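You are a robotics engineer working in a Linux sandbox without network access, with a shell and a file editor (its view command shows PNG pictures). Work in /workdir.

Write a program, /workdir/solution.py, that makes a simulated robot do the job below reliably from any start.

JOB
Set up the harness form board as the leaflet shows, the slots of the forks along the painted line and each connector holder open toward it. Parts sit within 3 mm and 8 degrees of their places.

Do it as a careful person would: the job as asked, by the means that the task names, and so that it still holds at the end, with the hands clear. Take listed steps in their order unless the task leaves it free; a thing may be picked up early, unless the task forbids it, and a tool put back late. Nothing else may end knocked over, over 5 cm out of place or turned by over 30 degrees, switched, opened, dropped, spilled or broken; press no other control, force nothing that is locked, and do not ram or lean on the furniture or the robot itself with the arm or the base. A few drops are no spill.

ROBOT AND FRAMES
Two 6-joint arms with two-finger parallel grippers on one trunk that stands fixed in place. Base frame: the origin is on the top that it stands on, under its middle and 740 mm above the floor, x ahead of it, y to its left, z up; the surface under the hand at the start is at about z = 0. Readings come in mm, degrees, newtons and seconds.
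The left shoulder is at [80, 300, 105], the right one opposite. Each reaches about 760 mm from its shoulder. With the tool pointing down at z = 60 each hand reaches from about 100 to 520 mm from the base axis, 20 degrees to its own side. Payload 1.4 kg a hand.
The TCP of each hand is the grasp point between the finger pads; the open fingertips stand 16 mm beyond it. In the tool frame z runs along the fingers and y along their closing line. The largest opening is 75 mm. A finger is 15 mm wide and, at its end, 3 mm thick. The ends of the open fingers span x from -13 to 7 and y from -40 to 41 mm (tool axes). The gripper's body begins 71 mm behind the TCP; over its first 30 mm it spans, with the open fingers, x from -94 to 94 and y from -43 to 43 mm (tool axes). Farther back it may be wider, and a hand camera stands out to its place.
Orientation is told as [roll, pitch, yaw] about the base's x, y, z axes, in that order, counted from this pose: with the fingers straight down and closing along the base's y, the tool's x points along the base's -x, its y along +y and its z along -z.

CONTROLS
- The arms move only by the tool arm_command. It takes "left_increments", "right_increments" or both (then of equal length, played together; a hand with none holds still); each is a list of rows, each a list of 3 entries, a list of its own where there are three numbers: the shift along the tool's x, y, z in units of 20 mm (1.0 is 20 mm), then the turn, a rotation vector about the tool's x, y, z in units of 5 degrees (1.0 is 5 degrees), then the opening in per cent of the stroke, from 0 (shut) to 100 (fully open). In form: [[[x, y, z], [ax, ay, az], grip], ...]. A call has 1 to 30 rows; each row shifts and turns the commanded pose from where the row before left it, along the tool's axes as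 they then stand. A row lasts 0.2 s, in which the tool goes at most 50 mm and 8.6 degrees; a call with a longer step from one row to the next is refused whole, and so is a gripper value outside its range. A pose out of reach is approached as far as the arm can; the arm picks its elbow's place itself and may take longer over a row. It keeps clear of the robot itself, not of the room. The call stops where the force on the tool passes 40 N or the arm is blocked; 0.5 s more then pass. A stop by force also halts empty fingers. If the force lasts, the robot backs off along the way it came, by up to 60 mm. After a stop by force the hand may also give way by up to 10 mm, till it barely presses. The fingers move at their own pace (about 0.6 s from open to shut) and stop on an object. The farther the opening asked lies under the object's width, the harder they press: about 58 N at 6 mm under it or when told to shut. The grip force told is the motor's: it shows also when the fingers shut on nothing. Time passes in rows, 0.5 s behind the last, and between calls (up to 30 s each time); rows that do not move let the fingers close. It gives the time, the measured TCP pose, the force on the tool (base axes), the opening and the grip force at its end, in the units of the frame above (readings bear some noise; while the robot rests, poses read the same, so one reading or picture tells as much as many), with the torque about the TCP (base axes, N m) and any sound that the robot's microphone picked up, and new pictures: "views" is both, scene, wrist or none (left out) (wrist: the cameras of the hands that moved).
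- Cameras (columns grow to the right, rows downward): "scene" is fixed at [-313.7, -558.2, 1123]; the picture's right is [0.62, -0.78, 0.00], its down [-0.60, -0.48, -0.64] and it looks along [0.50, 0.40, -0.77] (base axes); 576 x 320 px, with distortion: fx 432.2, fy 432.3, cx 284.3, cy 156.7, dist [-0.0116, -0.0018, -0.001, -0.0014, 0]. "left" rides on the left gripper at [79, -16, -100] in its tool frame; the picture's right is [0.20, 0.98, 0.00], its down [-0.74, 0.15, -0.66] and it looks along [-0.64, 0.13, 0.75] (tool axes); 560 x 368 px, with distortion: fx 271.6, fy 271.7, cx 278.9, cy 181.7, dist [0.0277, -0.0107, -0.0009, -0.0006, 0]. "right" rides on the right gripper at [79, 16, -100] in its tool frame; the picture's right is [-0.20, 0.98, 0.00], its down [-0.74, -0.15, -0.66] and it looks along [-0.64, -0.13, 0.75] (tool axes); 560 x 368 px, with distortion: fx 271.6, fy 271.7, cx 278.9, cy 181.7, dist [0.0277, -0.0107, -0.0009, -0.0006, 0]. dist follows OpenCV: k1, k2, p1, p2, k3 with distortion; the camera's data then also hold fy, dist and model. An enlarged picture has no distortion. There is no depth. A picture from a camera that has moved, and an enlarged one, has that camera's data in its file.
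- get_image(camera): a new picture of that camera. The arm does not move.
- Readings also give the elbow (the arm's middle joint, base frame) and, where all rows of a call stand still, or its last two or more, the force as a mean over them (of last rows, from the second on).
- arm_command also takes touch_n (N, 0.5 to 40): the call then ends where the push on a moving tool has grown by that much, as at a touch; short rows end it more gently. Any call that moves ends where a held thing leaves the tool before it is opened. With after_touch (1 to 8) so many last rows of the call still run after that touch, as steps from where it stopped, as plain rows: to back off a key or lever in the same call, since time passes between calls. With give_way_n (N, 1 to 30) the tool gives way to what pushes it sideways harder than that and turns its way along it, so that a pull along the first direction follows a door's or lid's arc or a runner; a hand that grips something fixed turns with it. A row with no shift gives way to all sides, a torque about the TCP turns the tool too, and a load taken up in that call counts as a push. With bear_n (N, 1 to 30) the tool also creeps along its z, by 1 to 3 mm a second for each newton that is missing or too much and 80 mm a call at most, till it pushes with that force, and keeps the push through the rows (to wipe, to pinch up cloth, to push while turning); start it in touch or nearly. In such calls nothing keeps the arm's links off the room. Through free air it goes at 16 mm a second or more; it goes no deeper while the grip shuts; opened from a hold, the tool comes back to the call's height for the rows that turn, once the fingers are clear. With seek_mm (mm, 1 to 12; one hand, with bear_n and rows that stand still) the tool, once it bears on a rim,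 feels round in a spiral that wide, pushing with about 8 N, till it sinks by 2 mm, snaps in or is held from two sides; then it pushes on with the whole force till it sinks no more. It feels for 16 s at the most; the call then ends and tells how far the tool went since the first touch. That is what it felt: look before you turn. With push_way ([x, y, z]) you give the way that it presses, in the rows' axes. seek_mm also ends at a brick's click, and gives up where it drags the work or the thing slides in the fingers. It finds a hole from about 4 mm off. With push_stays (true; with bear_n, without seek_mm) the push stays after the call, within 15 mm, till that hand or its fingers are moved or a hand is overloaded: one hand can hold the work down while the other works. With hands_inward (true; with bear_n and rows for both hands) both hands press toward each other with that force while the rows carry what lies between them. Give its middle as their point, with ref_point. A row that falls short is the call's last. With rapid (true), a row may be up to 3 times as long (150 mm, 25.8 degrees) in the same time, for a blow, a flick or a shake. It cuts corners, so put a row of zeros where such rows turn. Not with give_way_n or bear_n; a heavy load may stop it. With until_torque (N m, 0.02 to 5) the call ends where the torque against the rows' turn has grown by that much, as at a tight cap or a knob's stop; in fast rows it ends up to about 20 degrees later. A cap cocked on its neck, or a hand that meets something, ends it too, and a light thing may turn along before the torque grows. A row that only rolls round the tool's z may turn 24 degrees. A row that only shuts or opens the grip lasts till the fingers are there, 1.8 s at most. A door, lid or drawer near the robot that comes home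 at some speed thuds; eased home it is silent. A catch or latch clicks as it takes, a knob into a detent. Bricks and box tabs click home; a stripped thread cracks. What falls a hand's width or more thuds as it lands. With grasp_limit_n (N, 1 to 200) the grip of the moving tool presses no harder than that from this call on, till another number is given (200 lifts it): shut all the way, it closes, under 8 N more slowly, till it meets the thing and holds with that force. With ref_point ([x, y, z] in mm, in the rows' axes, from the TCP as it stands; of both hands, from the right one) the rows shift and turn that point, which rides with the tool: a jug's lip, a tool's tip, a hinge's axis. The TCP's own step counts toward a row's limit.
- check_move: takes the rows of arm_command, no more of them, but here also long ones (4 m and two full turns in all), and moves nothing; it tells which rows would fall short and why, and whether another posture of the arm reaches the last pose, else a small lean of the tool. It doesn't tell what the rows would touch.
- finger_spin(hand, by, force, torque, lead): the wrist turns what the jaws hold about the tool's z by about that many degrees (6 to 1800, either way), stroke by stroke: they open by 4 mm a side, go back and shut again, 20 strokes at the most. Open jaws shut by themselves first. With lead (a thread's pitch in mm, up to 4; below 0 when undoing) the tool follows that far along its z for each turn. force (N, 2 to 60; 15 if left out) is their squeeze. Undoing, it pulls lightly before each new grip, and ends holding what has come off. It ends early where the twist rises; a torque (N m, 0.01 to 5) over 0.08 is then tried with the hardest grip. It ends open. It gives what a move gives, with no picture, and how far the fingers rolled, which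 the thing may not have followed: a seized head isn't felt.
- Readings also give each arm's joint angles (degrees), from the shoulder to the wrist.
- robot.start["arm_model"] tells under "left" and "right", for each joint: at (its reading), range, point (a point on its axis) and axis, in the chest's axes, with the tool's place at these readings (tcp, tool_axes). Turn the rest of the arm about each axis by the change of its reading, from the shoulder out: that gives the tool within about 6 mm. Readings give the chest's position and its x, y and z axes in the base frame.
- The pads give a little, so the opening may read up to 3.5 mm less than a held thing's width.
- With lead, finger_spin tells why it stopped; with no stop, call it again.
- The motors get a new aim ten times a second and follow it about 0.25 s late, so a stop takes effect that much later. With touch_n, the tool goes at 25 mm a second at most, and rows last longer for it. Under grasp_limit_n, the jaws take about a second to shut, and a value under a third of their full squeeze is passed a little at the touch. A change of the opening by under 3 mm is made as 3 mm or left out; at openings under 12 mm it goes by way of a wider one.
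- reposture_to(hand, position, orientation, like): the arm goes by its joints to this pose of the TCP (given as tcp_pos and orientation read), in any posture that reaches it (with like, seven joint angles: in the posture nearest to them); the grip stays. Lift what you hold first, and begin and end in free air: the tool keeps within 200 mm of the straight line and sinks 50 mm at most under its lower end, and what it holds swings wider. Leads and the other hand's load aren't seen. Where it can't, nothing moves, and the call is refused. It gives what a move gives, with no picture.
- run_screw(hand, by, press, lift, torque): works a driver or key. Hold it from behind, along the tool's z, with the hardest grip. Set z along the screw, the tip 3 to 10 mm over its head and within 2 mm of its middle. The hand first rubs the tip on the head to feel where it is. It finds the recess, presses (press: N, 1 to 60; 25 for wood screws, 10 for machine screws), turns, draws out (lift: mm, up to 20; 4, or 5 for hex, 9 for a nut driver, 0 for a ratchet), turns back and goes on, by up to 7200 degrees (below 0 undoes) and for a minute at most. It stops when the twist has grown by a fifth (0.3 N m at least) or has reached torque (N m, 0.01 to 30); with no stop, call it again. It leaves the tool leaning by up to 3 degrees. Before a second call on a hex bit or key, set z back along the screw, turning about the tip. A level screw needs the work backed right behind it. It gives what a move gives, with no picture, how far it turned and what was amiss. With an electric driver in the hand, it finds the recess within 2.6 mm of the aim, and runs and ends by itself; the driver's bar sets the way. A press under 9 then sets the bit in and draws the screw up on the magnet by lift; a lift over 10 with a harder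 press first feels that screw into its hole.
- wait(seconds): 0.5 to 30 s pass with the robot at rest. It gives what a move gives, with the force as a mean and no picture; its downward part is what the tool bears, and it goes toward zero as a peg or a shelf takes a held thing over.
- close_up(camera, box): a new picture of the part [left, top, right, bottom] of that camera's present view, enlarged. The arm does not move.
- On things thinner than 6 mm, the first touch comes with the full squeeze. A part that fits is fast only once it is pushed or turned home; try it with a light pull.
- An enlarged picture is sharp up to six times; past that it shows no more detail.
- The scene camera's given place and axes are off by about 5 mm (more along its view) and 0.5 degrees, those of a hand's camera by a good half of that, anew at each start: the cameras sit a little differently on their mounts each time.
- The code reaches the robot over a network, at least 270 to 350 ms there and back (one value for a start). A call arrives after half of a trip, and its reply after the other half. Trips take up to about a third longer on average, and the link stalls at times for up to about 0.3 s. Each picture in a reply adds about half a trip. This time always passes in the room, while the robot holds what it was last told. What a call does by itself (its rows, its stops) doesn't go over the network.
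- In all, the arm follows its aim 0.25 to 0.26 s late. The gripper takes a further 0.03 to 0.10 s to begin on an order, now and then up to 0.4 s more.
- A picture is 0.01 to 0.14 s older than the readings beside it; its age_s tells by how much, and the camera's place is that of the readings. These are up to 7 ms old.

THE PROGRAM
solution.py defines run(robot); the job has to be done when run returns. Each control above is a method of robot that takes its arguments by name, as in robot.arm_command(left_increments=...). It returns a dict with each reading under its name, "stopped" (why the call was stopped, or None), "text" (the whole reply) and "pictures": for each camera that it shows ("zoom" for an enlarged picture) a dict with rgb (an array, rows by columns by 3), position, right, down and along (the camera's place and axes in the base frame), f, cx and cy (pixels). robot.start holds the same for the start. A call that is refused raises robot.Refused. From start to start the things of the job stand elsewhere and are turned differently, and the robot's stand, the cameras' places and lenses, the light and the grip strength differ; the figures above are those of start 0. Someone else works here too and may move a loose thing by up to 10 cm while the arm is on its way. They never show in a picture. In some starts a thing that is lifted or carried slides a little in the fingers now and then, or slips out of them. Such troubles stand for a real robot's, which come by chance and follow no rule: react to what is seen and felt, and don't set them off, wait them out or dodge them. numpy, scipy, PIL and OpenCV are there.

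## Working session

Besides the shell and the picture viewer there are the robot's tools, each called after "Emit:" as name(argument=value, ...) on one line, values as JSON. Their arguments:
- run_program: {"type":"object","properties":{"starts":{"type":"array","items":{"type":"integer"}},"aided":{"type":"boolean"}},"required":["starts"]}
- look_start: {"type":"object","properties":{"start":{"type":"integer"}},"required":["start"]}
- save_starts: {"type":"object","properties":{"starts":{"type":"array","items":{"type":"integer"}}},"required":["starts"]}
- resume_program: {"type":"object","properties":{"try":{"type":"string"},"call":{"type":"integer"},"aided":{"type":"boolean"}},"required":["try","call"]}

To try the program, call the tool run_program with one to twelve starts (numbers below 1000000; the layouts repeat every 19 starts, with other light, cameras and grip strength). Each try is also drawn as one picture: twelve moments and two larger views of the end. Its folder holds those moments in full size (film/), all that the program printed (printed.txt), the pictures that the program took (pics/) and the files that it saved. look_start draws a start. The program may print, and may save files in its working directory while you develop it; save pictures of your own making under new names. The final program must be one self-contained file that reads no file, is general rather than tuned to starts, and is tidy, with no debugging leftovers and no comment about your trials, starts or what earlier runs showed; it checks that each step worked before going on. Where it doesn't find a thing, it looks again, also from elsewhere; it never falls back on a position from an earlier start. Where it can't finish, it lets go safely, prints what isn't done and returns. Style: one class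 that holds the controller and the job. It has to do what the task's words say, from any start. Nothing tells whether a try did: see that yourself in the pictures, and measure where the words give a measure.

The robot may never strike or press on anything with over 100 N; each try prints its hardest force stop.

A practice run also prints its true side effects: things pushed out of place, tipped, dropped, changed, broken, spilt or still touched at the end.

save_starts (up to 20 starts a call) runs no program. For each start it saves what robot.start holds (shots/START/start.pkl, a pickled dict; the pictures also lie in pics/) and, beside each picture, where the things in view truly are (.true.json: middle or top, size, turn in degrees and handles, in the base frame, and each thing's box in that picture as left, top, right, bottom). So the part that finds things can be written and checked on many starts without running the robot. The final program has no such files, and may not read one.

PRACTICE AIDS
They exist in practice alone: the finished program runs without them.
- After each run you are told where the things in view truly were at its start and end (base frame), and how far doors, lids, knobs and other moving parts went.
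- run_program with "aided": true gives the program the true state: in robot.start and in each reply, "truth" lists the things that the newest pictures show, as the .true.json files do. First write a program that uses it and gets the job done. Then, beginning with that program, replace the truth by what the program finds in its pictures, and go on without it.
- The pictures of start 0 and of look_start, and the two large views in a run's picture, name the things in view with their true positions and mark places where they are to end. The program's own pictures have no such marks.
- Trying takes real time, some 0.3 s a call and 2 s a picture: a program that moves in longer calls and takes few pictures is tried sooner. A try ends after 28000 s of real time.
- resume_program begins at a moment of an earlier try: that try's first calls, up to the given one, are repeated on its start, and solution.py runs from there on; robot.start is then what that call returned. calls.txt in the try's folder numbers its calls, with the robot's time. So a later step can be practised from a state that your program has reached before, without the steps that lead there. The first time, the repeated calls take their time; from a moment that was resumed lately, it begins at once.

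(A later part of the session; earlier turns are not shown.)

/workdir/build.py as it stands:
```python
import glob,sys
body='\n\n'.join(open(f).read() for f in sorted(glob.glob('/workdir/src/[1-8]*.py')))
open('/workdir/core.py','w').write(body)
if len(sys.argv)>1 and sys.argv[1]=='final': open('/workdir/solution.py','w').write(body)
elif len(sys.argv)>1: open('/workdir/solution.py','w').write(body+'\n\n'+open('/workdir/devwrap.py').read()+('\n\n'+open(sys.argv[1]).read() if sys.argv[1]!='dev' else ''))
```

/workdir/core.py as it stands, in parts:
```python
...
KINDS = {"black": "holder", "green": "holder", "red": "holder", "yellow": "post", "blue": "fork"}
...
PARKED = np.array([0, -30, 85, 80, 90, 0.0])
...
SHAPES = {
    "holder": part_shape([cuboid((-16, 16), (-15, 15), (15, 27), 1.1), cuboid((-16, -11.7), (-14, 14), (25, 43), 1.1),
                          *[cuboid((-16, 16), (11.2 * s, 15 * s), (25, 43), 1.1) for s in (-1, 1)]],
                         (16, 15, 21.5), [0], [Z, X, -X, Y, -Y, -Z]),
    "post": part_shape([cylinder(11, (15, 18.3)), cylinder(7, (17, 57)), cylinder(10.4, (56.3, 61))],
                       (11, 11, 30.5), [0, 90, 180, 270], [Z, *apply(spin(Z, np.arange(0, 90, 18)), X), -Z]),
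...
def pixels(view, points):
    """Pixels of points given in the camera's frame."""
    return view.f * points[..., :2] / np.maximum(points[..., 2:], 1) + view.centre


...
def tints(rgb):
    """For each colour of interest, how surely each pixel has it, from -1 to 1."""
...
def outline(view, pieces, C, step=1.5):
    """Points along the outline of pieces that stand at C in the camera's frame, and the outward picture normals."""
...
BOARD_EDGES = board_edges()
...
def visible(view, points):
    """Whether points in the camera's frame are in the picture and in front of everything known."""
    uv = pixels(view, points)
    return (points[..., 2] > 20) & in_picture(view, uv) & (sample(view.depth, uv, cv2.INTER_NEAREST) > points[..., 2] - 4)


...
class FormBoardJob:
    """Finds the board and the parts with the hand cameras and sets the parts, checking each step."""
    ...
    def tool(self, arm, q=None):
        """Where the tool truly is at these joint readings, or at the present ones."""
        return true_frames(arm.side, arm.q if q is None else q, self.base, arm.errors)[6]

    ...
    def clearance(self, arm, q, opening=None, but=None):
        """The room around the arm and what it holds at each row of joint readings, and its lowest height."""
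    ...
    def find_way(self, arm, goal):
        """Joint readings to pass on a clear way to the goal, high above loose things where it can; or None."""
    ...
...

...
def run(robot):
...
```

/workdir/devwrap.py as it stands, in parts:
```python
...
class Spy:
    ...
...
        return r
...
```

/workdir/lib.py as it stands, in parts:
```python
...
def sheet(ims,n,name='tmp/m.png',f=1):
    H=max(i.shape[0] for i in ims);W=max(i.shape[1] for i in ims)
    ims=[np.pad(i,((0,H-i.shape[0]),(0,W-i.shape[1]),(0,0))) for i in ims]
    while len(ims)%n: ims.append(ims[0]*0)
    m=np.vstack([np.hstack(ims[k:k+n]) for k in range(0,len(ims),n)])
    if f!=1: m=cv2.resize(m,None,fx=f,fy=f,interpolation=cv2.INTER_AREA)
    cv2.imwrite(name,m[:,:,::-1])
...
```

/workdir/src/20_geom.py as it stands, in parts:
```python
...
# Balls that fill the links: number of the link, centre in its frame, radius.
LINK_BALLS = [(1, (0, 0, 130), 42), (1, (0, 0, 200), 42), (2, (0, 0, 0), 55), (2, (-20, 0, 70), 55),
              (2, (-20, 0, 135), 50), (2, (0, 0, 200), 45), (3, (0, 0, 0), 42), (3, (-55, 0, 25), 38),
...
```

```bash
        weight = 0.6 * np.clip(2 - norm(points[0], axis=2) / 350, 0, 1) * (points[1][..., 2] > 40)
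        for uv in (low, high):
            weight *= in_picture(view, uv) & (sample(view.gripper, uv) == 0)
        table, white, wood = [np.maximum(view.tints[name], 0) for name in ("table", "white", "wood")]
        for name, value in (("white", sample(white - table - wood, low)),
                            ("wood", np.minimum(sample(wood - table - white, low), sample(wood - table - white, high)))):
            self.maps[name] += weight * abs(value) * (np.sign(value) - self.maps[name])

    def find_rectangle(self, name, half, rim, middle, reach, turns, open_behind=False):
        """The pose within reach of middle at which a rectangle fits one of the maps best, and how well."""
        size = int(norm(np.add(half[:2], rim)) / 2) + 1
        around = 2.0 * np.stack(np.meshgrid(*[np.arange(-size, size + 1)] * 2, [0]), -1)[:, :, 0]
        span = np.array(reach) // 2
        chart = cv2.getRectSubPix(np.pad(np.tanh(3 * self.maps[name]), 1), 2 * (span + size) + 1,
                                  (middle - self.ground[0, 0])[:2] / 2 + 1)
        best = None, -np.inf
        for turn in turns:
            local = apply(spin(Z, -turn), around)[..., :2]
            beyond = (abs(local) - half[:2]).max(-1)
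            template = np.clip(-beyond, -1, 1) * (abs(beyond) < rim) * ~(open_behind & (local[..., 0] > 0))
            _, score, _, at = cv2.minMaxLoc(cv2.matchTemplate(chart, template.astype(np.float32), cv2.TM_CCORR))
            if score / abs(template).sum() > best[1]:
                best = pose(middle + np.r_[2 * (at - span), 0], turn * Z), score / abs(template).sum()
        return best

    def place_furniture(self):
        """Finds the leaflet and the two peg blocks in the maps."""
        place, score = self.find_rectangle("white", (40, 210), 20, 240 * X, (160, 200), range(-24, 25, 2), True)
        if score > 0.3:
            self.leaflet = self.leaflet_box(place @ pose(-40 * X), 222)
        self.blocks = []
        for side in (-1, 1):
            place, score = self.find_rectangle("wood", BLOCK_HALF, 30, 320 * side * Y, (160, 160), range(-90, 90, 6))
            turns = twist(place)[5] + np.arange(-5, 6)
            place, score = self.find_rectangle("wood", BLOCK_HALF, 10, place[:3, 3], (16, 16), turns)
            if score > 0.15:
                self.blocks.append(box(place @ pose(BOARD_TOP / 2 * Z), BLOCK_HALF))

    def take_in(self, arm, view, but=None):
        """Brings the maps and the list of parts up to date with a picture."""
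        self.chart(view)
        self.mark_known(arm, view)
        explained = {colour: view.gripper.copy() for colour in KINDS}
        for part in list(self.parts):
            C = inv(view.T) @ part.T
            middle = apply(C, part.shape.middle)
            if middle[2] < 50:
                continue
            covered = silhouette(view, part.shape.pieces, C) > 0
            shown = covered & (view.depth > middle[2] - 45)
            judged = in_picture(view, pixels(view, middle), 20) and shown.sum() > 0.7 * covered.sum() and norm(middle) < 450
            if part is not but and judged and (view.tints[part.colour][shown] > 0).mean() < (0.4 if part.sure else 0.1):
                self.lose(part)
            elif part.sure or part is but:
                explained[part.colour] |= silhouette(view, part.shape.pieces, C, 3 + 0.01 * middle[2])
        for colour in KINDS:
            for place, whole in self.blobs(view, colour, explained[colour]):
                if not (but and but.colour == colour and norm(self.middle(but) - place) < 45):
                    self.register(arm, view, colour, place, whole)
        shown = np.ones(len(self.cells), bool)
        for offset in ((0, 0, 60), (25, 0, 25), (-25, 0, 25), (0, 25, 25), (0, -25, 25)):
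            points = apply(inv(view.T), self.cells + offset)
            shown &= visible(view, points) & (norm(points, axis=1) < 480)
        self.unseen[shown] *= 0.1

    def blobs(self, view, colour, explained):
        """The places of patches of a colour that may be parts, and whether each shows whole and near."""
        mask = ((view.tints[colour] > 0) & (explained == 0)).astype(np.uint8)
        free = mask * (view.clutter == 0)
        width = cv2.distanceTransform(free, cv2.DIST_L2, 3) * view.ground / view.f
        count, labels = cv2.connectedComponents(free)
        for label in np.unique(labels[width > (10 if colour == "black" else 5)]):
            patch = (labels == label).astype(np.uint8)
            uv = np.argwhere(patch)[:, ::-1].astype(float)
            way, depth = rays(view, uv.mean(0)), np.median(view.ground[patch > 0])
            place = view.T[:3, 3] + way * (depth + 22 / min(way[2], -0.2))
            area = len(uv) * (depth / view.f) ** 2 / norm(way)
            if 150 < area < 8000 and norm(self.cells - place, axis=1).min() < 55:
                cut = (cv2.dilate(patch, np.ones((5, 5))) & view.gripper).any() or not in_picture(view, uv).all()
                yield place, not cut and norm(place - view.T[:3, 3]) < 480

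    def register(self, arm, view, colour, place, whole):
        """Enters a newly seen part, with its pose if that can be made out."""
        shape = SHAPES[KINDS[colour]]
        near = [p for p in self.parts if p.colour == colour and norm(self.middle(p) - place) < (25 if p.sure else 45)]
        if near:
            part = near[0]
        else:
            part = Record(colour=colour, shape=shape, T=pose(place - shape.middle), sure=False, looks=[], view=None)
            self.parts.append(part)
        if whole and len(part.looks) < 4:
            self.examine(arm, view, part, place)

    def examine(self, arm, view, part, place):
        """Finds the part's pose anew in an enlarged picture; tells whether that worked."""
        near = self.close_up(arm, view, place, part)
        part.looks.append(unit(view.T[:3, 3] - place))
        if near is None:
            return False
        fit = identify(near, part.colour, place, self.supports(), part if part.sure else None)[0]
        part.sure = fit.doubt < FAIR_FIT
        if part.sure:
            part.T, part.view = fit.T, near
        return part.sure

    def lose(self, part):
        self.parts = [p for p in self.parts if p is not part]
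        self.unseen[norm(self.cells - self.middle(part), axis=1) < 140] = 1

    @staticmethod
    def middle(part):
        return apply(part.T, part.shape.middle)

    @staticmethod
    def in_sight(cameras, points):
        """For each camera pose, which points lie in the part of its picture that the fingers leave free."""
        x, y, z = np.moveaxis(apply(inv(cameras), points), -1, 0)
        return (abs(x) < 0.95 * z - 30) & (y > 30 - 0.65 * z) & (y < np.maximum(0.7 * abs(x) - 0.4 * z, -0.18 * z) - 15)

    def go_looking(self, arm, targets, distances, worth, room=20):
        """Takes the arm to the posture worth most among many from which its camera sees one of the targets."""
        count = 6000
        heading, tilt, roll, distance, aside = self.random.uniform(
            (0, 0, 0, distances[0], -22), (360, 55, 360, distances[1], 22), (count, 5)).T
        cameras = (pose(targets[self.random.integers(len(targets), size=count)]) @ spin(Z, heading) @ spin(Y, 180 - tilt)
                   @ pose(np.outer(-distance, Z), np.outer(roll, Z)) @ spin(Y, aside) @ spin(X, -22))
        q, margin = self.joints(arm, cameras @ inv(arm.mount))
        usable = (margin > 3) & (abs(q[:, 0]) < 115) & (abs(q[:, 4] - 90) < 55) & (q[:, 1] > -50)
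        q, cameras = q[usable], cameras[usable]
        if not len(q):
            return False
        value = worth(q, cameras)
        order = np.argsort(0.15 * norm((q - arm.q) * (1, 1, 1, 1, 1, 0.7), axis=1) - value)[:300]
        free, height = self.clearance(arm, q[order])
        order = order[(free > room) & (height > 65 + room) & (value[order] > 0)]
        return any(self.travel(arm, goal) for goal in q[order[:8]])

    def unhidden(self, arm, cameras, points, but=None):
        """For each camera pose, which points are in sight, near enough and not behind anything."""
        ways = points - cameras[:, None, :3, 3]
        shown = self.in_sight(cameras, points) & (norm(ways, axis=2) < 440)
        eyes = np.broadcast_to(cameras[:, None, :3, 3], ways.shape)
        boxes = [self.leaflet] + self.robot_boxes(arm) + (self.part_boxes(but) + self.supports() if but else [])
        shown[shown] = ray_range(eyes[shown], ways[shown], boxes) > 0.99
        return shown

    def nearest_arms(self, place):
        return sorted(self.arms, key=lambda arm: norm(self.tool(arm, PARKED)[:2, 3] - place[:2]))

    def inspect(self, part):
        """Looks at a part from a side that it has not been seen from."""
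        place = self.middle(part)
        points = place + 12 * np.array([X, -X, Y, -Y, Z])
        for arm in self.nearest_arms(place):
            def worth(q, cameras):
                ways = cameras[:, :3, 3] - place
                novelty = np.min([angle_between(unit(ways), way) for way in part.looks + [Z]], 0)
                plain = ray_range(place, -unit(ways), [self.leaflet] + self.robot_boxes(arm), 20) > 80
                return self.unhidden(arm, cameras, points, part).all(1) * (100 + np.minimum(novelty, 45) + 40 * plain
                                                                           - 0.2 * norm(ways, axis=1))

            if self.go_looking(arm, place[None], (170, 400), worth):
                return self.examine(arm, self.look(arm, part), part, place)
        part.looks.append(Z)
        return False

    def missing(self):
        """The colours of which fewer parts are known than the leaflet calls for."""
        return {colour for colour in KINDS
                if sum(p.sure and p.colour == colour for p in self.parts) < sum(s[0] == colour for s in STEPS)}

    def survey(self):
        """Searches the table till all parts are known, the places not yet seen first."""
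        likely = np.where((abs(self.cells[:, :2]) < (270, 480)).all(1), 1, 0.15)
        for b in [self.leaflet] + self.robot_boxes(self.arms[0]) + self.surroundings():
            likely *= box_distance(self.cells + 10 * Z, b) > 10
        likely *= ray_range(self.cells, np.tile(Z, (len(self.cells), 1)), [self.leaflet]) > 1000
        arm = max(self.arms, key=lambda a: abs(a.q - PARKED).max())
        for _ in range(40):
            if not self.missing():
                break
            doubtful = [p for p in self.parts if not p.sure and p.colour in self.missing() and len(p.looks) < 4]
            mine = [p for p in doubtful if self.nearest_arms(self.middle(p))[0] is arm]
            own = arm.side * (self.cells[:, 1] - self.base[1]) > 0
            weight = self.unseen * likely
            if mine:
                self.inspect(min(mine, key=lambda p: len(p.looks)))
            elif weight[own].sum() < (0.5 if doubtful else 0.25) * weight.sum():
                arm = self.other(arm)
            else:
                chosen = self.random.choice(len(weight), 150, p=weight / weight.sum())
                targets = self.cells[chosen] + 25 * Z
                if self.go_looking(arm, targets, (240, 400), lambda q, c: 4.0 * self.unhidden(arm, c, targets).sum(1)):
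                    view = self.look(arm)
                    self.unseen[self.unhidden(arm, view.T[None], self.cells + 25 * Z)[0]] *= 0.5
                else:
                    self.unseen[own] *= 0.5
        self.place_furniture()
E
cat > src/80_run.py <<'E'
def run(robot):
    FormBoardJob(robot).run()
E
cat > devwrap.py <<'E'
# ---- DEV WRAPPER (not in the final file)
import pickle as _pk, time as _tm, traceback as _tb, os as _os, gzip as _gz
np.set_printoptions(suppress=True, linewidth=220, precision=2)
class Spy:
    def __init__(s, robot):
        s._r=robot; s.start=robot.start; s.Refused=robot.Refused; s.truth={}; s.n=0; s.t=robot.start.get('time',0); s.pics=0; s.last=robot.start; s.real=0; s.all=[]
        s.keep(robot.start)
    def keep(s,r):
        if r.get('truth') is not None:
            s.now=r['truth']
            for t in r['truth']:
                s.all=[u for u in s.all if not(u['name']==t['name'] and norm(np.subtract(u['centre'],t['centre']))<15)]+[t]
    def __getattr__(s,name):
        def f(**k):
            t0=_tm.time(); r=getattr(s._r,name)(**k); s.real+=_tm.time()-t0; s.n+=1; s.t=r.get('time',s.t); s.pics+=len(r.get('pictures',{})); s.keep(r)
            if 'left_tcp_pos' in r: s.last=r
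            if name=='check_move':
                if 'short' in r['text'] or s.n<25: log('CHECK',r['text'][:400].replace('\n',' | '))
            elif name not in('close_up','get_image'):
                ex=[l for l in r['text'].split('\n') if not l.startswith(('time','left_','right_','chest','left joints allow','right joints allow'))]
                if ex or r['stopped']: log('REPLY',r['stopped'],ex)
            return r
        return f
def log(*a): print(f'[{SPY.n} {SPY.t:.0f}s]',*a,flush=True)
NAMES={'blue':'routing fork','yellow':'corner post','red':'red connector holder','green':'green connector holder','black':'black connector holder'}
def truth_of(colour,place):
    B=pose((*JOB.base[:2],0),JOB.base[2]*Z)
    c=[dict(t,w=apply(B,t['centre']),wyaw=t['yaw']+JOB.base[2]) for t in SPY.all[::-1] if t['name']==NAMES.get(colour,colour)]
    return min(c,key=lambda t:norm(t['w']-place)) if c else None
def describe(colour,T):
    sh=SHAPES[KINDS[colour]]; m=apply(T,sh.middle); t=truth_of(colour,m); tilt=angle_between(T[:3,2],Z); yaw=np.degrees(np.arctan2(T[1,0],T[0,0]))
    s=f'{colour} at {m.round(1)} tilt {tilt:.1f} yaw {yaw:.1f}'+(f' up {T[2,:3].round(2)}' if tilt>10 else '')
    if t is not None:
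        p=360/len(sh.turns); s+=f" | err {(m-t['w']).round(1)} dtilt {tilt-t['tilt']:.1f}"+(f" dyaw {(yaw-t['wyaw']+p/2)%p-p/2:.1f}" if t['tilt']<10 else '')
    return s
def slim(v):
    return dict(rgb=cv2.imencode('.png',v.rgb.clip(0,255).astype(np.uint8))[1],T=v.T,f=v.f,centre=v.centre,size=v.size,q=v.q,**{k:getattr(v,k) for k in('depth','clutter','gripper','ground') if hasattr(v,k)})
def dump(name,o):
    with _gz.open(f'{name}_{SPY.n:04d}.pkz','wb',compresslevel=1) as f: _pk.dump(o,f)
_identify=identify
def identify(view,colour,place,supports,earlier=None):
    t0=_tm.time(); fits=_identify(view,colour,place,supports,earlier); f=fits[0] if isinstance(fits,list) else fits
    log('ID',describe(colour,f.T),f'doubt {f.doubt:.2f}',np.array(getattr(f,'terms',0)),f'dist {norm(place-view.T[:3,3]):.0f} {_tm.time()-t0:.1f}s')
    dump('id',dict(view=slim(view),colour=colour,place=place,supports=supports,T=f.T,doubt=f.doubt,truth=truth_of(colour,place),earlier=earlier and dict(T=earlier.T,view=earlier.view and slim(earlier.view))))
    return fits
def spy_on(name,before=None,after=None):
    if not hasattr(FormBoardJob,name): return
    f=getattr(FormBoardJob,name)
    def g(self,*a,**k):
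        m=before(self,*a,**k) if before else None
        r=f(self,*a,**k)
        if after: after(self,r,m,*a,**k)
        return r
    setattr(FormBoardJob,name,g)
spy_on('sight_board',lambda s,arm,v:(len(arm.sightings),s.tool(arm,v.q)),lambda s,r,m,arm,v:len(arm.sightings)>m[0] and log('SIGHT',arm.name,len(arm.sightings),'q',v.q.round(),'before',twist(arm.sightings[-1].inverse@m[1]).round(1),'after',twist(arm.sightings[-1].inverse@s.tool(arm,v.q)).round(1)))
def _furn(s,r,m):
    o=[]
    for b in s.blocks:
        t=truth_of('peg block',b.T[:3,3]); o.append((twist(b.T)[[0,1,5]].round(),t and np.r_[t['w'][:2],(t['wyaw']+180)%180-90].round()))
    t=truth_of('form board leaflet',X); e=s.leaflet.T@inv(spin(Y,28)@pose((40,0,150)))@pose(96.5*X)
    log('FURN',*[x for p in o for x in p],'leaflet',twist(e)[[0,1,5]].round(),t and np.r_[t['w'][:2],t['wyaw']+90].round())
spy_on('place_furniture',None,_furn)
spy_on('lose',lambda s,p:log('LOSE',p.colour,p.sure,s.middle(p).round()))
spy_on('register',lambda s,arm,v,c,p,w:log('BLOB',arm.name,c,p.round(),w))
spy_on('inspect',lambda s,p:log('INSPECT',p.colour,p.sure,s.middle(p).round()))
spy_on('take_in',None,lambda s,r,m,arm,v,*a:dump('raw',slim(v)))
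spy_on('find_way',None,lambda s,r,m,arm,g:r is None and log('NOWAY',arm.name,arm.q.round(),g.round(),s.clearance(arm,np.array([arm.q,g]))))
def state(s):
    d={k:v for k,v in vars(s).items() if k not in('robot','ground')}
    d['parts']=[Record(**dict(vars(p),view=None)) for p in s.parts]
    return d
def main(job): job.run()
def run(robot):
    global SPY,JOB
    SPY=Spy(robot); t0=_tm.time()
    try:
        JOB=FormBoardJob(SPY); main(JOB)
    except Exception: print(_tb.format_exc())
    dump('state',state(JOB))
    print('\n'*3000); print(f'calls {SPY.n} pics {SPY.pics} sim {SPY.t:.0f}s real {_tm.time()-t0:.0f}s (robot {SPY.real:.0f}s)',*globals().get('NOTE',[]))
E
cat > x1.py <<'E'
def main(job):
    job.learn_arms(); log('LEARNT',job.base,[a.errors[0].round(1) for a in job.arms]); job.survey()
    for p in job.parts: log('PART',p.sure,describe(p.colour,p.T))
    global NOTE; NOTE=[job.missing()]
E
python build.py x1.py && python -c "import solution"; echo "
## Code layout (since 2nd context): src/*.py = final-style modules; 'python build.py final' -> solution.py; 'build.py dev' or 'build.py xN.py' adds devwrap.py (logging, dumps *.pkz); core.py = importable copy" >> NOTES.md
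```

```text
(no output)
```

Emit:
run_program(starts=[13], aided=true)

```text
start 13: the program ran to its end; ended at 106 s after 58 calls; force stops 0; side effects: none; picture: runs/009_start13/film.png
truly, at the start (base frame, mm): routing fork middle [465.0, 246.0, 31.0], turned 39.0 degrees; routing fork middle [490.0, 141.0, 31.0], turned -132.0 degrees; routing fork middle [193.0, -189.0, 31.0], turned 46.0 degrees; routing fork middle [482.0, 29.0, 31.0], turned -101.0 degrees; corner post middle [169.0, 108.0, 11.0], turned 98.0 degrees; corner post middle [471.0, 376.0, 31.0], turned -54.0 degrees; corner post middle [528.0, -183.0, 31.0], turned -74.0 degrees; red connector holder middle [301.0, 449.0, 22.0], turned -109.0 degrees; green connector holder middle [426.0, -417.0, 22.0], turned 32.0 degrees; black connector holder middle [337.0, -218.0, 16.0], turned 104.0 degrees; peg block middle [391.0, -297.0, 11.0], turned -84.0 degrees; peg block middle [335.0, 291.0, 11.0], turned -84.0 degrees; orange fuse middle [403.0, -526.0, 25.0], turned -84.0 degrees; green fuse middle [354.0, -531.0, 25.0], turned -84.0 degrees; yellow fuse middle [304.0, -536.0, 25.0], turned -84.0 degrees; red fuse middle [407.0, -566.0, 25.0], turned -84.0 degrees
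truly, at the end (base frame, mm): routing fork middle [465.0, 246.0, 31.0], turned 39.0 degrees; routing fork middle [490.0, 141.0, 31.0], turned -132.0 degrees; routing fork middle [193.0, -189.0, 31.0], turned 46.0 degrees; routing fork middle [482.0, 29.0, 31.0], turned -101.0 degrees; corner post middle [169.0, 108.0, 11.0], turned 98.0 degrees; corner post middle [471.0, 376.0, 31.0], turned -54.0 degrees; corner post middle [528.0, -183.0, 31.0], turned -74.0 degrees; green connector holder middle [426.0, -417.0, 22.0], turned 32.0 degrees; black connector holder middle [337.0, -218.0, 16.0], turned 104.0 degrees; orange fuse middle [403.0, -526.0, 25.0], turned -84.0 degrees; green fuse middle [354.0, -531.0, 25.0], turned -84.0 degrees; red fuse middle [407.0, -566.0, 25.0], turned -84.0 degrees; yellow fuse middle [304.0, -536.0, 25.0], turned -84.0 degrees; green fuse middle [357.0, -571.0, 25.0], turned -84.0 degrees; fuse block middle [357.0, -571.0, 10.0], turned -84.0 degrees; peg block middle [391.0, -297.0, 11.0], turned -84.0 degrees



















































































































































































































































































































































































































































































































































































































































































































































































































































































































































































































































































































































































































































































































































































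



























































































































































































































































































































































































































































































































































































































































































































































































































































































































































































































































































































































calls 58 pics 24 sim 105s real 71s (robot 55s) set()
```

```bash
cd /workdir && grep -v '^$' runs/009_start13/printed.txt | cut -c1-260
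```

```text
[12 24s] SIGHT right 1 q [ 40. -18. 100.  86.  89.  -1.] before [ 4.5 -6.5 -0.7 -1.5 -0.1 -1.2] after [ 0.  -0.2  0.2 -0.2 -0.1 -0.1]
[12 24s] SIGHT left 1 q [ 40. -18. 100.  86.  89.  -1.] before [-2.9  6.7  3.6 -0.1  2.9 -0.3] after [-0.5 -0.  -1.1  0.3  0.3 -0. ]
[12 24s] FURN [  20. -296.    0.] [  17. -301.   -0.] [ 22. 294.   1.] [ 23. 289.  -0.] leaflet [314. -80.  -4.] None
[12 24s] LEARNT [-340.71   34.99   -6.02] [array([ 0.1, -0.9, -0.3, -0.1, -0.9,  0. ]), array([-0.3,  0.1, -0. , -0.1,  0.4,  0.9])]
[13 24s] CHECK every row is in reach
[15 31s] BLOB right black [ -20. -219.   22.] True
[16 31s] ID black at [ -23.2 -217.2   15.9] tilt 47.8 yaw 100.9 up [ 0.74 -0.03  0.67] | err [ 5.2 -0.1 -0.1] dtilt -2.2 doubt 0.33 [0.02 0.94 0.26] dist 334 1.8s
[16 31s] BLOB right yellow [ 171. -202.   22.] False
[16 31s] BLOB right blue [-170. -171.   22.] False
[16 31s] INSPECT yellow False [ 171. -202.   22.]
[17 31s] CHECK every row is in reach
[21 42s] ID yellow at [ 169.5 -200.6   31. ] tilt 1.6 yaw -166.8 | err [4.3 1.8 0. ] dtilt 1.6 dyaw 3.2 doubt 0.23 [0.03 0.99 0.27] dist 211 0.3s
[21 42s] INSPECT blue False [-170. -171.   22.]
[22 42s] CHECK every row is in reach
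[24 47s] SIGHT right 2 q [ 13. -13. 120.  74.  64. -82.] before [ 1.5  0.6 -1.   0.5  0.  -0.2] after [-0.   0.  -0.  -0.1  0.1 -0. ]
[24 47s] BLOB right red [  3. 482.  18.] False
[24 47s] BLOB right yellow [-162.   98.   22.] True
[25 47s] ID yellow at [-162.5  134.4   10.2] tilt 88.6 yaw -74.6 up [0.84 0.54 0.02] | err [ 4.3  3.7 -0.8] dtilt -2.4 doubt 0.57 [0.06 0.77 0.26] dist 443 1.1s
[25 47s] BLOB right blue [133.   5.  21.] False
[26 47s] ID blue at [-167.1 -167.1   30.4] tilt 0.1 yaw 40.2 | err [-0.1  0.1 -0.6] dtilt 0.1 dyaw -1.1 doubt 0.50 [0.08 0.99 0.39] dist 210 1.2s
[26 47s] INSPECT red False [  3. 482.  18.]
[31 60s] BLOB left yellow [191. 360.  22.] True
[32 60s] ID yellow at [168.1 363.6  30.9] tilt 3.0 yaw 26.4 | err [12.  -9.6 -0.1] dtilt 3.0 dyaw -4.9 doubt 0.37 [0.05 0.9  0.19] dist 324 0.3s
[33 60s] ID red at [  4.7 452.2  23.2] tilt 0.7 yaw -114.3 | err [12.1 -7.7  1.2] dtilt 0.7 dyaw -0.6 doubt 0.31 [0.04 1.   0.39] dist 199 0.3s
[33 60s] INSPECT blue False [133.   5.  21.]
[37 68s] ID blue at [143.6  14.2  34.7] tilt 1.1 yaw 73.4 | err [  4.8 -12.3   3.7] dtilt 1.1 dyaw -0.9 doubt 0.42 [0.04 0.99 0.54] dist 210 0.2s
[40 73s] BLOB left blue [155. 242.  23.] True
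[41 73s] ID blue at [148.5 238.9  30.4] tilt 0.5 yaw -147.8 | err [ 9.  -5.2 -0.6] dtilt 0.5 dyaw -2.1 doubt 0.64 [0.07 0.91 0.62] dist 372 1.1s
[44 79s] BLOB left blue [172. 122.  21.] True
[45 79s] ID blue at [161.8 126.7  29.2] tilt 0.2 yaw -137.5 | err [  5.9 -10.8  -1.8] dtilt 0.2 dyaw -0.9 doubt 0.56 [0.1  1.   0.44] dist 378 1.1s
[52 97s] SIGHT left 2 q [ 57. -35. 110.  79.  69.  29.] before [ 0.2  1.  -0.6  0.3  0.3  0. ] after [-0.   0.  -0.1 -0.   0.1 -0. ]
[52 97s] BLOB left green [  56. -443.   19.] False
[52 97s] INSPECT green False [  56. -443.   19.]
[58 105s] ID green at [  43.8 -423.6   23.3] tilt 0.7 yaw 25.8 | err [ -3.8 -11.1   1.3] dtilt 0.7 dyaw -1.8 doubt 0.24 [0.04 0.99 0.15] dist 212 0.3s
[58 105s] FURN [  24. -300.    0.] [  22. -290.    2.] [ 22. 294.   0.] [ 11. 300.   2.] leaflet [320. -80.  -4.] [308. -64.  -3.]
[58 105s] PART True black at [ -23.2 -217.2   15.9] tilt 47.8 yaw 100.9 up [ 0.74 -0.03  0.67] | err [  2.5 -10.   -0.1] dtilt -2.2
[58 105s] PART True yellow at [ 169.5 -200.6   31. ] tilt 1.6 yaw -166.8 | err [  2.1 -13.6   0. ] dtilt 1.6 dyaw 1.6
[58 105s] PART True blue at [-167.1 -167.1   30.4] tilt 0.1 yaw 40.2 | err [-0.   0.1 -0.6] dtilt 0.1 dyaw -1.4
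[58 105s] PART True red at [  4.7 452.2  23.2] tilt 0.7 yaw -114.3 | err [15.1 -8.4  1.2] dtilt 0.7 dyaw -0.9
[58 105s] PART True yellow at [-162.5  134.4   10.2] tilt 88.6 yaw -74.6 up [0.84 0.54 0.02] | err [ 5.7  3.7 -0.8] dtilt -2.4
[58 105s] PART True blue at [143.6  14.2  34.7] tilt 1.1 yaw 73.4 | err [  5.7 -13.7   3.7] dtilt 1.1 dyaw -1.2
[58 105s] PART True yellow at [168.1 363.6  30.9] tilt 3.0 yaw 26.4 | err [ 14.5 -11.1  -0.1] dtilt 3.0 dyaw -5.2
[58 105s] PART True blue at [148.5 238.9  30.4] tilt 0.5 yaw -147.8 | err [11.  -6.6 -0.6] dtilt 0.5 dyaw -2.4
[58 105s] PART True blue at [161.8 126.7  29.2] tilt 0.2 yaw -137.5 | err [  7.4 -12.2  -1.8] dtilt 0.2 dyaw -1.1
[58 105s] PART True green at [  43.8 -423.6   23.3] tilt 0.7 yaw 25.8 | err [ -3.8 -11.1   1.3] dtilt 0.7 dyaw -1.8
calls 58 pics 24 sim 105s real 71s (robot 55s) set()
```

```bash
cd /workdir && cat > dl.py <<'E'
from core import *
import pickle,gzip,glob,lib,time,sys
np.set_printoptions(suppress=True,linewidth=220,precision=2)
def load(f): return pickle.load(gzip.open(f))
def fat(d):
    v=Record(**d); v.rgb=cv2.imdecode(d['rgb'],1).astype(np.float32); v.tints=tints(v.rgb); return v
def draw(v,colour=None,T=None,g=.7,col=(255,255,255),im=None):
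    im=(255*(v.rgb/255)**g).astype(np.uint8) if im is None else im
    if T is not None:
        p,n=outline(v,SHAPES[KINDS[colour]].pieces,inv(v.T)@T,.7)
        for u,ok in zip(pixels(v,p),visible(v,p)): cv2.circle(im,tuple((u*16).astype(int)),16,col if ok else (255,0,255),-1,shift=4)
    return im
def text(im,s,y=24): cv2.putText(im,s,(4,y),0,.8,(0,0,0),4); cv2.putText(im,s,(4,y),0,.8,(255,255,255),2); return im
def edge(im,m,col): cv2.drawContours(im,cv2.findContours(m.astype(np.uint8),cv2.RETR_LIST,cv2.CHAIN_APPROX_NONE)[0],-1,col); return im
E
python -c "
from dl import *
ims=[]
for f in sorted(glob.glob('runs/009_start13/raw*')):
    v=fat(load(f)); ims.append(text(edge(draw(v),v.clutter,(255,0,0)),f[-8:-4]))
s=load(glob.glob('runs/009_start13/state*')[0])
m=np.stack([s['maps']['wood'],s['maps']['white'],s['maps']['white']],-1).transpose(1,0,2)[::-1,::-1]
ims.append(cv2.resize((m*127+128).astype(np.uint8),(560,300)))
lib.sheet(ims,4,f=.7)
"
```

```text
(no output)
```

View /workdir/tmp/m.png

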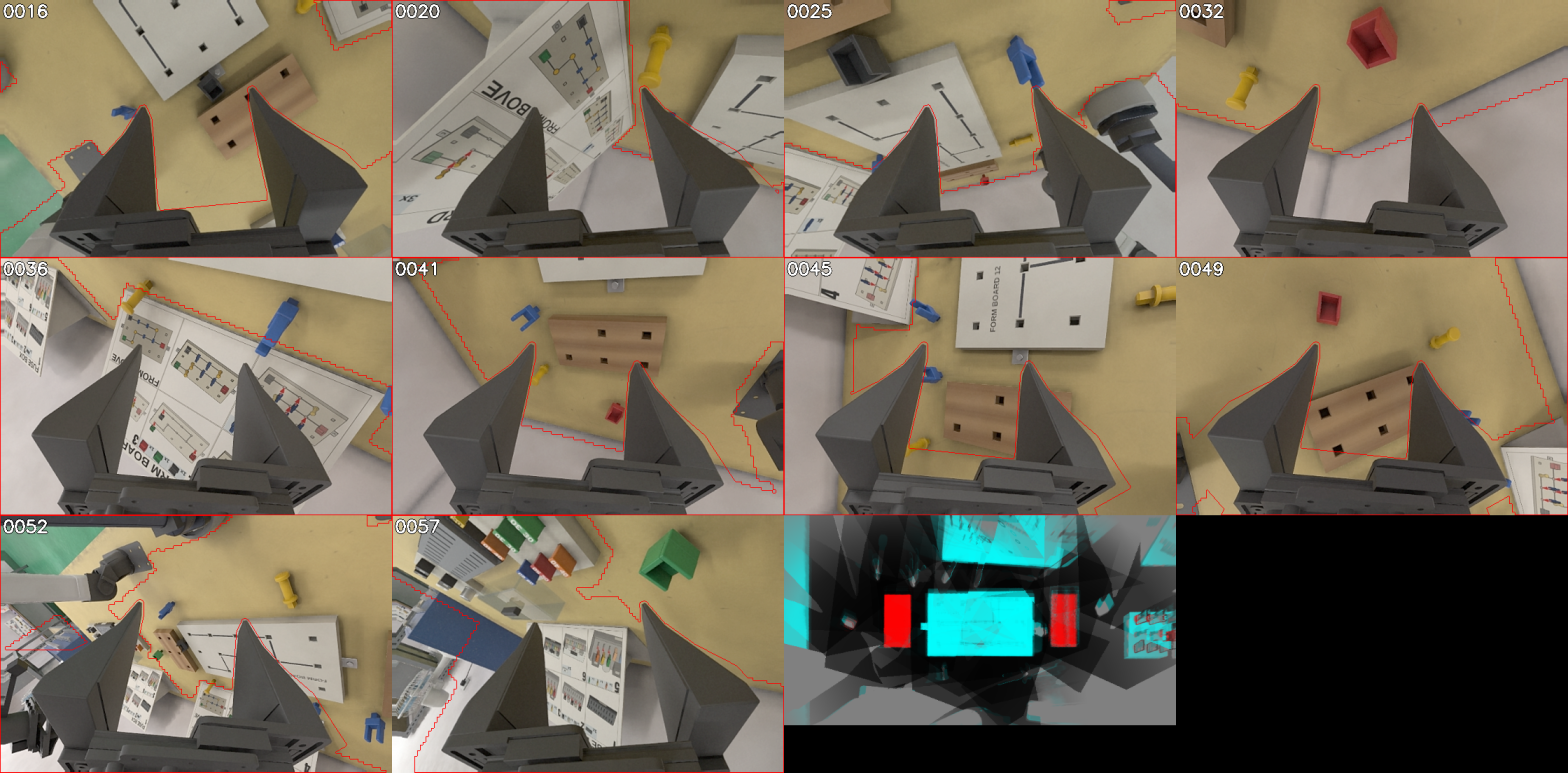

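```bash
cd /workdir && cat >> dl.py <<'E'
def job_of(f):
    j=FormBoardJob.__new__(FormBoardJob); vars(j).update(load(f) if isinstance(f,str) else f)
    j.ground=np.stack(np.meshgrid(np.arange(-350,400,2.0),np.arange(-700,700,2.0),[0]),-1)[:,:,0]; return j
E
cat > t2.py <<'E'
from dl import *
j=job_of(glob.glob('runs/009_start13/state*')[0])
a=j.arms[1]
print(j.clearance(a,np.array([PARKED,[40,-18,100,86,90,0]])))
def tr(arm,g): 
    t=time.time(); w=j.find_way(arm,g); print(g.round(),j.tool(arm,g)[:3,3],j.clearance(arm,g[None]),len(w),time.time()-t); return True
j.travel=tr
rim=BOARD_EDGES[0][::8]
import cProfile
cProfile.run("for r in (55,40,30): print(j.go_looking(a,rim,(230,380),lambda q,c:150*j.in_sight(c,rim).mean(1),r))",'tmp/p')
import pstats; pstats.Stats('tmp/p').sort_stats('tottime').print_stats(6)
E
python t2.py | head -3; sed -i 's/LINK_BALLS = \[(1, (0, 0, 130), 42), /LINK_BALLS = [/' src/20_geom.py; python build.py; python t2.py | grep -v '^$' | cut -c1-170
```

```text
(array([29.47, 40.75]), array([173.46, 184.75]))
False
[-27.   9. 100.  70.  41. 113.] [  53.49 -321.05  193.29] (array([45.73]), array([144.58])) 2 0.12112903594970703
(array([60., 60.]), array([233.87, 187.93]))
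[ 66. -29. 124.  56. 110.  33.] [-167.68  -90.14  145.56] (array([60.]), array([129.48])) 1 0.0833284854888916
True
[-27.   9. 100.  70.  41. 113.] [  53.49 -321.05  193.29] (array([60.]), array([144.58])) 2 0.11529827117919922
True
[ 71. -41. 117.  67. 102.  36.] [-223.37 -102.21  204.19] (array([60.]), array([180.76])) 1 0.09464526176452637
True
Sun Jan  3 21:18:04 2027    tmp/p
         242388 function calls (241417 primitive calls) in 0.439 seconds
   Ordered by: internal time
   List reduced from 206 to 6 due to restriction <6>
   ncalls  tottime  percall  cumtime  percall filename:lineno(function)
    10196    0.148    0.000    0.148    0.000 {method 'reduce' of 'numpy.ufunc' objects}
     4635    0.051    0.000    0.078    0.000 /workdir/core.py:39(pose)
     3156    0.035    0.000    0.039    0.000 /workdir/core.py:63(apply)
     2444    0.033    0.000    0.217    0.000 /workdir/core.py:87(box_distance)
       46    0.013    0.000    0.342    0.007 /workdir/core.py:669(clearance)
      382    0.012    0.000    0.067    0.000 /workdir/core.py:188(link_frames)
```

```bash
cd /workdir && python build.py x1.py && wc -l src/*.py
```

```text
   34 src/10_head.py
  209 src/20_geom.py
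  226 src/30_vision.py
  105 src/40_parts.py
  542 src/50_job.py
    2 src/80_run.py
 1118 total
```

Emit:
run_program(starts=[3,12,14,17], aided=true)

```text
start 3: the program ran to its end; ended at 205 s after 114 calls; force stops 0; side effects: none; picture: runs/010_start3/film.png
truly, at the start (base frame, mm): routing fork middle [380.0, 656.0, 31.0], turned -180.0 degrees; routing fork middle [160.0, 666.0, 31.0], turned 123.0 degrees; routing fork middle [540.0, 60.0, 8.0], turned 171.0 degrees; routing fork middle [215.0, 77.0, 31.0], turned 82.0 degrees; corner post middle [471.0, 837.0, 31.0], turned -105.0 degrees; corner post middle [202.0, 232.0, 31.0], turned 66.0 degrees; red connector holder middle [68.0, 629.0, 22.0], turned 141.0 degrees; green connector holder middle [460.0, 323.0, 22.0], turned -83.0 degrees; black connector holder middle [149.0, 253.0, 22.0], turned -176.0 degrees; fuse box cover middle [368.0, -323.0, 31.0], turned -91.0 degrees; blue fuse middle [312.0, -157.0, 25.0], turned -91.0 degrees; fuse box leaflet middle [602.0, -329.0, 133.0], turned -91.0 degrees; fuse box middle [233.0, -320.0, 15.0], turned -91.0 degrees; peg block middle [393.0, 117.0, 11.0], turned -112.0 degrees; orange fuse middle [262.0, -156.0, 25.0], turned -91.0 degrees; red fuse middle [313.0, -117.0, 25.0], turned -91.0 degrees
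truly, at the end (base frame, mm): routing fork middle [380.0, 656.0, 31.0], turned -180.0 degrees; routing fork middle [160.0, 666.0, 31.0], turned 123.0 degrees; routing fork middle [540.0, 60.0, 8.0], turned 171.0 degrees; routing fork middle [215.0, 77.0, 31.0], turned 82.0 degrees; corner post middle [190.0, 438.0, 31.0], turned -173.0 degrees; corner post middle [471.0, 837.0, 31.0], turned -105.0 degrees; corner post middle [202.0, 232.0, 31.0], turned 66.0 degrees; green connector holder middle [460.0, 323.0, 22.0], turned -83.0 degrees; black connector holder middle [149.0, 253.0, 22.0], turned -176.0 degrees; peg block middle [342.0, 743.0, 11.0], turned -91.0 degrees; fuse box cover middle [368.0, -323.0, 31.0], turned -91.0 degrees; orange fuse middle [262.0, -156.0, 25.0], turned -91.0 degrees; yellow fuse middle [212.0, -155.0, 25.0], turned -91.0 degrees; blue fuse middle [312.0, -157.0, 25.0], turned -91.0 degrees; green fuse middle [263.0, -116.0, 25.0], turned -91.0 degrees; yellow fuse middle [213.0, -115.0, 25.0], turned -91.0 degrees
















































































































































































































































































































































































































































































































































































































































































































































































































































































































































































































































































































































































































































































































































































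



























































































































































































































































































































































































































































































































































































































































































































































































































































































































































































































































































































































calls 114 pics 49 sim 204s real 147s (robot 104s) set()

start 12: the program ran to its end; ended at 157 s after 95 calls; force stops 0; side effects: none; picture: runs/010_start12/film.png
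truly, at the start (base frame, mm): routing fork middle [166.0, 191.0, 31.0], turned -127.0 degrees; routing fork middle [156.0, -72.0, 31.0], turned 39.0 degrees; routing fork middle [461.0, -268.0, 13.0], turned -41.0 degrees; routing fork middle [379.0, -488.0, 31.0], turned -100.0 degrees; corner post middle [437.0, 282.0, 31.0], turned -169.0 degrees; corner post middle [485.0, 253.0, 31.0], turned -26.0 degrees; corner post middle [320.0, -301.0, 31.0], turned -176.0 degrees; red connector holder middle [195.0, 103.0, 22.0], turned 87.0 degrees; green connector holder middle [476.0, -211.0, 16.0], turned 119.0 degrees; black connector holder middle [206.0, -425.0, 22.0], turned -141.0 degrees; peg block middle [417.0, -386.0, 11.0], turned -81.0 degrees; peg block middle [331.0, 200.0, 11.0], turned -87.0 degrees; orange fuse middle [368.0, -620.0, 25.0], turned -87.0 degrees; green fuse middle [318.0, -622.0, 25.0], turned -87.0 degrees; form board leaflet middle [623.0, -12.0, 133.0], turned -89.0 degrees; yellow fuse middle [268.0, -625.0, 25.0], turned -87.0 degrees
truly, at the end (base frame, mm): routing fork middle [166.0, 191.0, 31.0], turned -127.0 degrees; routing fork middle [156.0, -72.0, 31.0], turned 39.0 degrees; routing fork middle [461.0, -268.0, 13.0], turned -41.0 degrees; corner post middle [437.0, 282.0, 31.0], turned -169.0 degrees; corner post middle [485.0, 253.0, 31.0], turned -26.0 degrees; corner post middle [320.0, -301.0, 31.0], turned -176.0 degrees; red connector holder middle [195.0, 103.0, 22.0], turned 87.0 degrees; green connector holder middle [476.0, -211.0, 16.0], turned 119.0 degrees; black connector holder middle [206.0, -425.0, 22.0], turned -141.0 degrees; peg block middle [331.0, 200.0, 11.0], turned -87.0 degrees; form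 board leaflet middle [623.0, -12.0, 133.0], turned -89.0 degrees; peg block middle [417.0, -386.0, 11.0], turned -81.0 degrees; yellow fuse middle [268.0, -625.0, 25.0], turned -87.0 degrees
































































































































































































































































































































































































































































































































































































































































































































































































































































































































































































































































































































































































































































































































































































































































































































































































































































































































































































































































































































































































































































































































































































































































































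













































































































































































































































calls 95 pics 43 sim 155s real 121s (robot 82s) set()

start 14: the program ran to its end; ended at 139 s after 82 calls; force stops 0; side effects: none; picture: runs/010_start14/film.png
truly, at the start (base frame, mm): routing fork middle [247.0, 337.0, 13.0], turned -4.0 degrees; routing fork middle [125.0, 149.0, 31.0], turned -131.0 degrees; routing fork middle [125.0, 0.0, 31.0], turned 50.0 degrees; routing fork middle [334.0, -294.0, 31.0], turned 91.0 degrees; corner post middle [174.0, 112.0, 31.0], turned -57.0 degrees; corner post middle [126.0, -143.0, 31.0], turned -102.0 degrees; red connector holder middle [416.0, 311.0, 16.0], turned -58.0 degrees; green connector holder middle [297.0, -109.0, 17.0], turned -45.0 degrees; black connector holder middle [435.0, -159.0, 22.0], turned -166.0 degrees; peg block middle [359.0, 397.0, 11.0], turned -96.0 degrees; peg block middle [297.0, -190.0, 11.0], turned -96.0 degrees; orange fuse middle [263.0, -418.0, 25.0], turned -96.0 degrees; red fuse middle [259.0, -458.0, 25.0], turned -96.0 degrees; green fuse middle [213.0, -413.0, 25.0], turned -96.0 degrees; green fuse middle [209.0, -452.0, 25.0], turned -96.0 degrees; blue fuse middle [255.0, -497.0, 25.0], turned -96.0 degrees
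truly, at the end (base frame, mm): routing fork middle [247.0, 337.0, 13.0], turned -4.0 degrees; routing fork middle [125.0, 149.0, 31.0], turned -131.0 degrees; routing fork middle [125.0, 0.0, 31.0], turned 50.0 degrees; routing fork middle [334.0, -294.0, 31.0], turned 91.0 degrees; corner post middle [174.0, 112.0, 31.0], turned -57.0 degrees; corner post middle [121.0, 413.0, 31.0], turned -96.0 degrees; corner post middle [126.0, -143.0, 31.0], turned -102.0 degrees; red connector holder middle [416.0, 311.0, 16.0], turned -58.0 degrees; green connector holder middle [297.0, -109.0, 17.0], turned -45.0 degrees; orange fuse middle [263.0, -418.0, 25.0], turned -96.0 degrees; green fuse middle [213.0, -413.0, 25.0], turned -96.0 degrees; yellow fuse middle [164.0, -407.0, 25.0], turned -96.0 degrees; peg block middle [297.0, -190.0, 11.0], turned -96.0 degrees; red fuse middle [259.0, -458.0, 25.0], turned -96.0 degrees; green fuse middle [209.0, -452.0, 25.0], turned -96.0 degrees; yellow fuse middle [159.0, -447.0, 25.0], turned -96.0 degrees





















































































































































































































































































































































































































































































































































































































































































































































































































































































































































































































































































































































































































































































































































































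
























































































































































































































































































































































































































































































































































































































































































































































































































































































































































































































































































































































calls 82 pics 38 sim 137s real 109s (robot 74s) set()

start 17: the program ran to its end; ended at 203 s after 121 calls; force stops 0; side effects: none; picture: runs/010_start17/film.png
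truly, at the start (base frame, mm): routing fork middle [381.0, 259.0, 31.0], turned -76.0 degrees; routing fork middle [431.0, -11.0, 31.0], turned 54.0 degrees; routing fork middle [402.0, -351.0, 31.0], turned -21.0 degrees; corner post middle [322.0, 257.0, 31.0], turned 78.0 degrees; corner post middle [310.0, 91.0, 19.0], turned -173.0 degrees; corner post middle [463.0, -301.0, 31.0], turned 47.0 degrees; red connector holder middle [118.0, 106.0, 22.0], turned -21.0 degrees; green connector holder middle [475.0, -180.0, 16.0], turned -6.0 degrees; black connector holder middle [257.0, -371.0, 15.0], turned 48.0 degrees; peg block middle [373.0, -426.0, 11.0], turned -83.0 degrees; peg block middle [304.0, 160.0, 11.0], turned -83.0 degrees; form board leaflet middle [613.0, -115.0, 133.0], turned -92.0 degrees; orange fuse middle [390.0, -656.0, 25.0], turned -83.0 degrees; green fuse middle [340.0, -661.0, 25.0], turned -83.0 degrees; yellow fuse middle [290.0, -667.0, 25.0], turned -83.0 degrees; red fuse middle [394.0, -695.0, 25.0], turned -83.0 degrees
truly, at the end (base frame, mm): routing fork middle [381.0, 259.0, 31.0], turned -76.0 degrees; routing fork middle [431.0, -11.0, 31.0], turned 54.0 degrees; routing fork middle [402.0, -351.0, 31.0], turned -21.0 degrees; routing fork middle [389.0, -560.0, 31.0], turned -71.0 degrees; corner post middle [322.0, 257.0, 31.0], turned 78.0 degrees; corner post middle [310.0, 91.0, 19.0], turned -173.0 degrees; corner post middle [463.0, -301.0, 31.0], turned 47.0 degrees; red connector holder middle [118.0, 106.0, 22.0], turned -21.0 degrees; green connector holder middle [475.0, -180.0, 16.0], turned -6.0 degrees; black connector holder middle [257.0, -371.0, 15.0], turned 48.0 degrees; green fuse middle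 [340.0, -661.0, 25.0], turned -83.0 degrees; orange fuse middle [390.0, -656.0, 25.0], turned -83.0 degrees; yellow fuse middle [290.0, -667.0, 25.0], turned -83.0 degrees; green fuse middle [345.0, -701.0, 25.0], turned -83.0 degrees; peg block middle [373.0, -426.0, 11.0], turned -83.0 degrees; red fuse middle [394.0, -695.0, 25.0], turned -83.0 degrees

























































































































































































































































































































































































































































































































































































































































































































































































































































































































































































































































































































































































































































































































































































































































































































































































































































































































































































































































































































































































































































































































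


















































































































































































































































































































































































































calls 121 pics 52 sim 202s real 151s (robot 105s) set()
```

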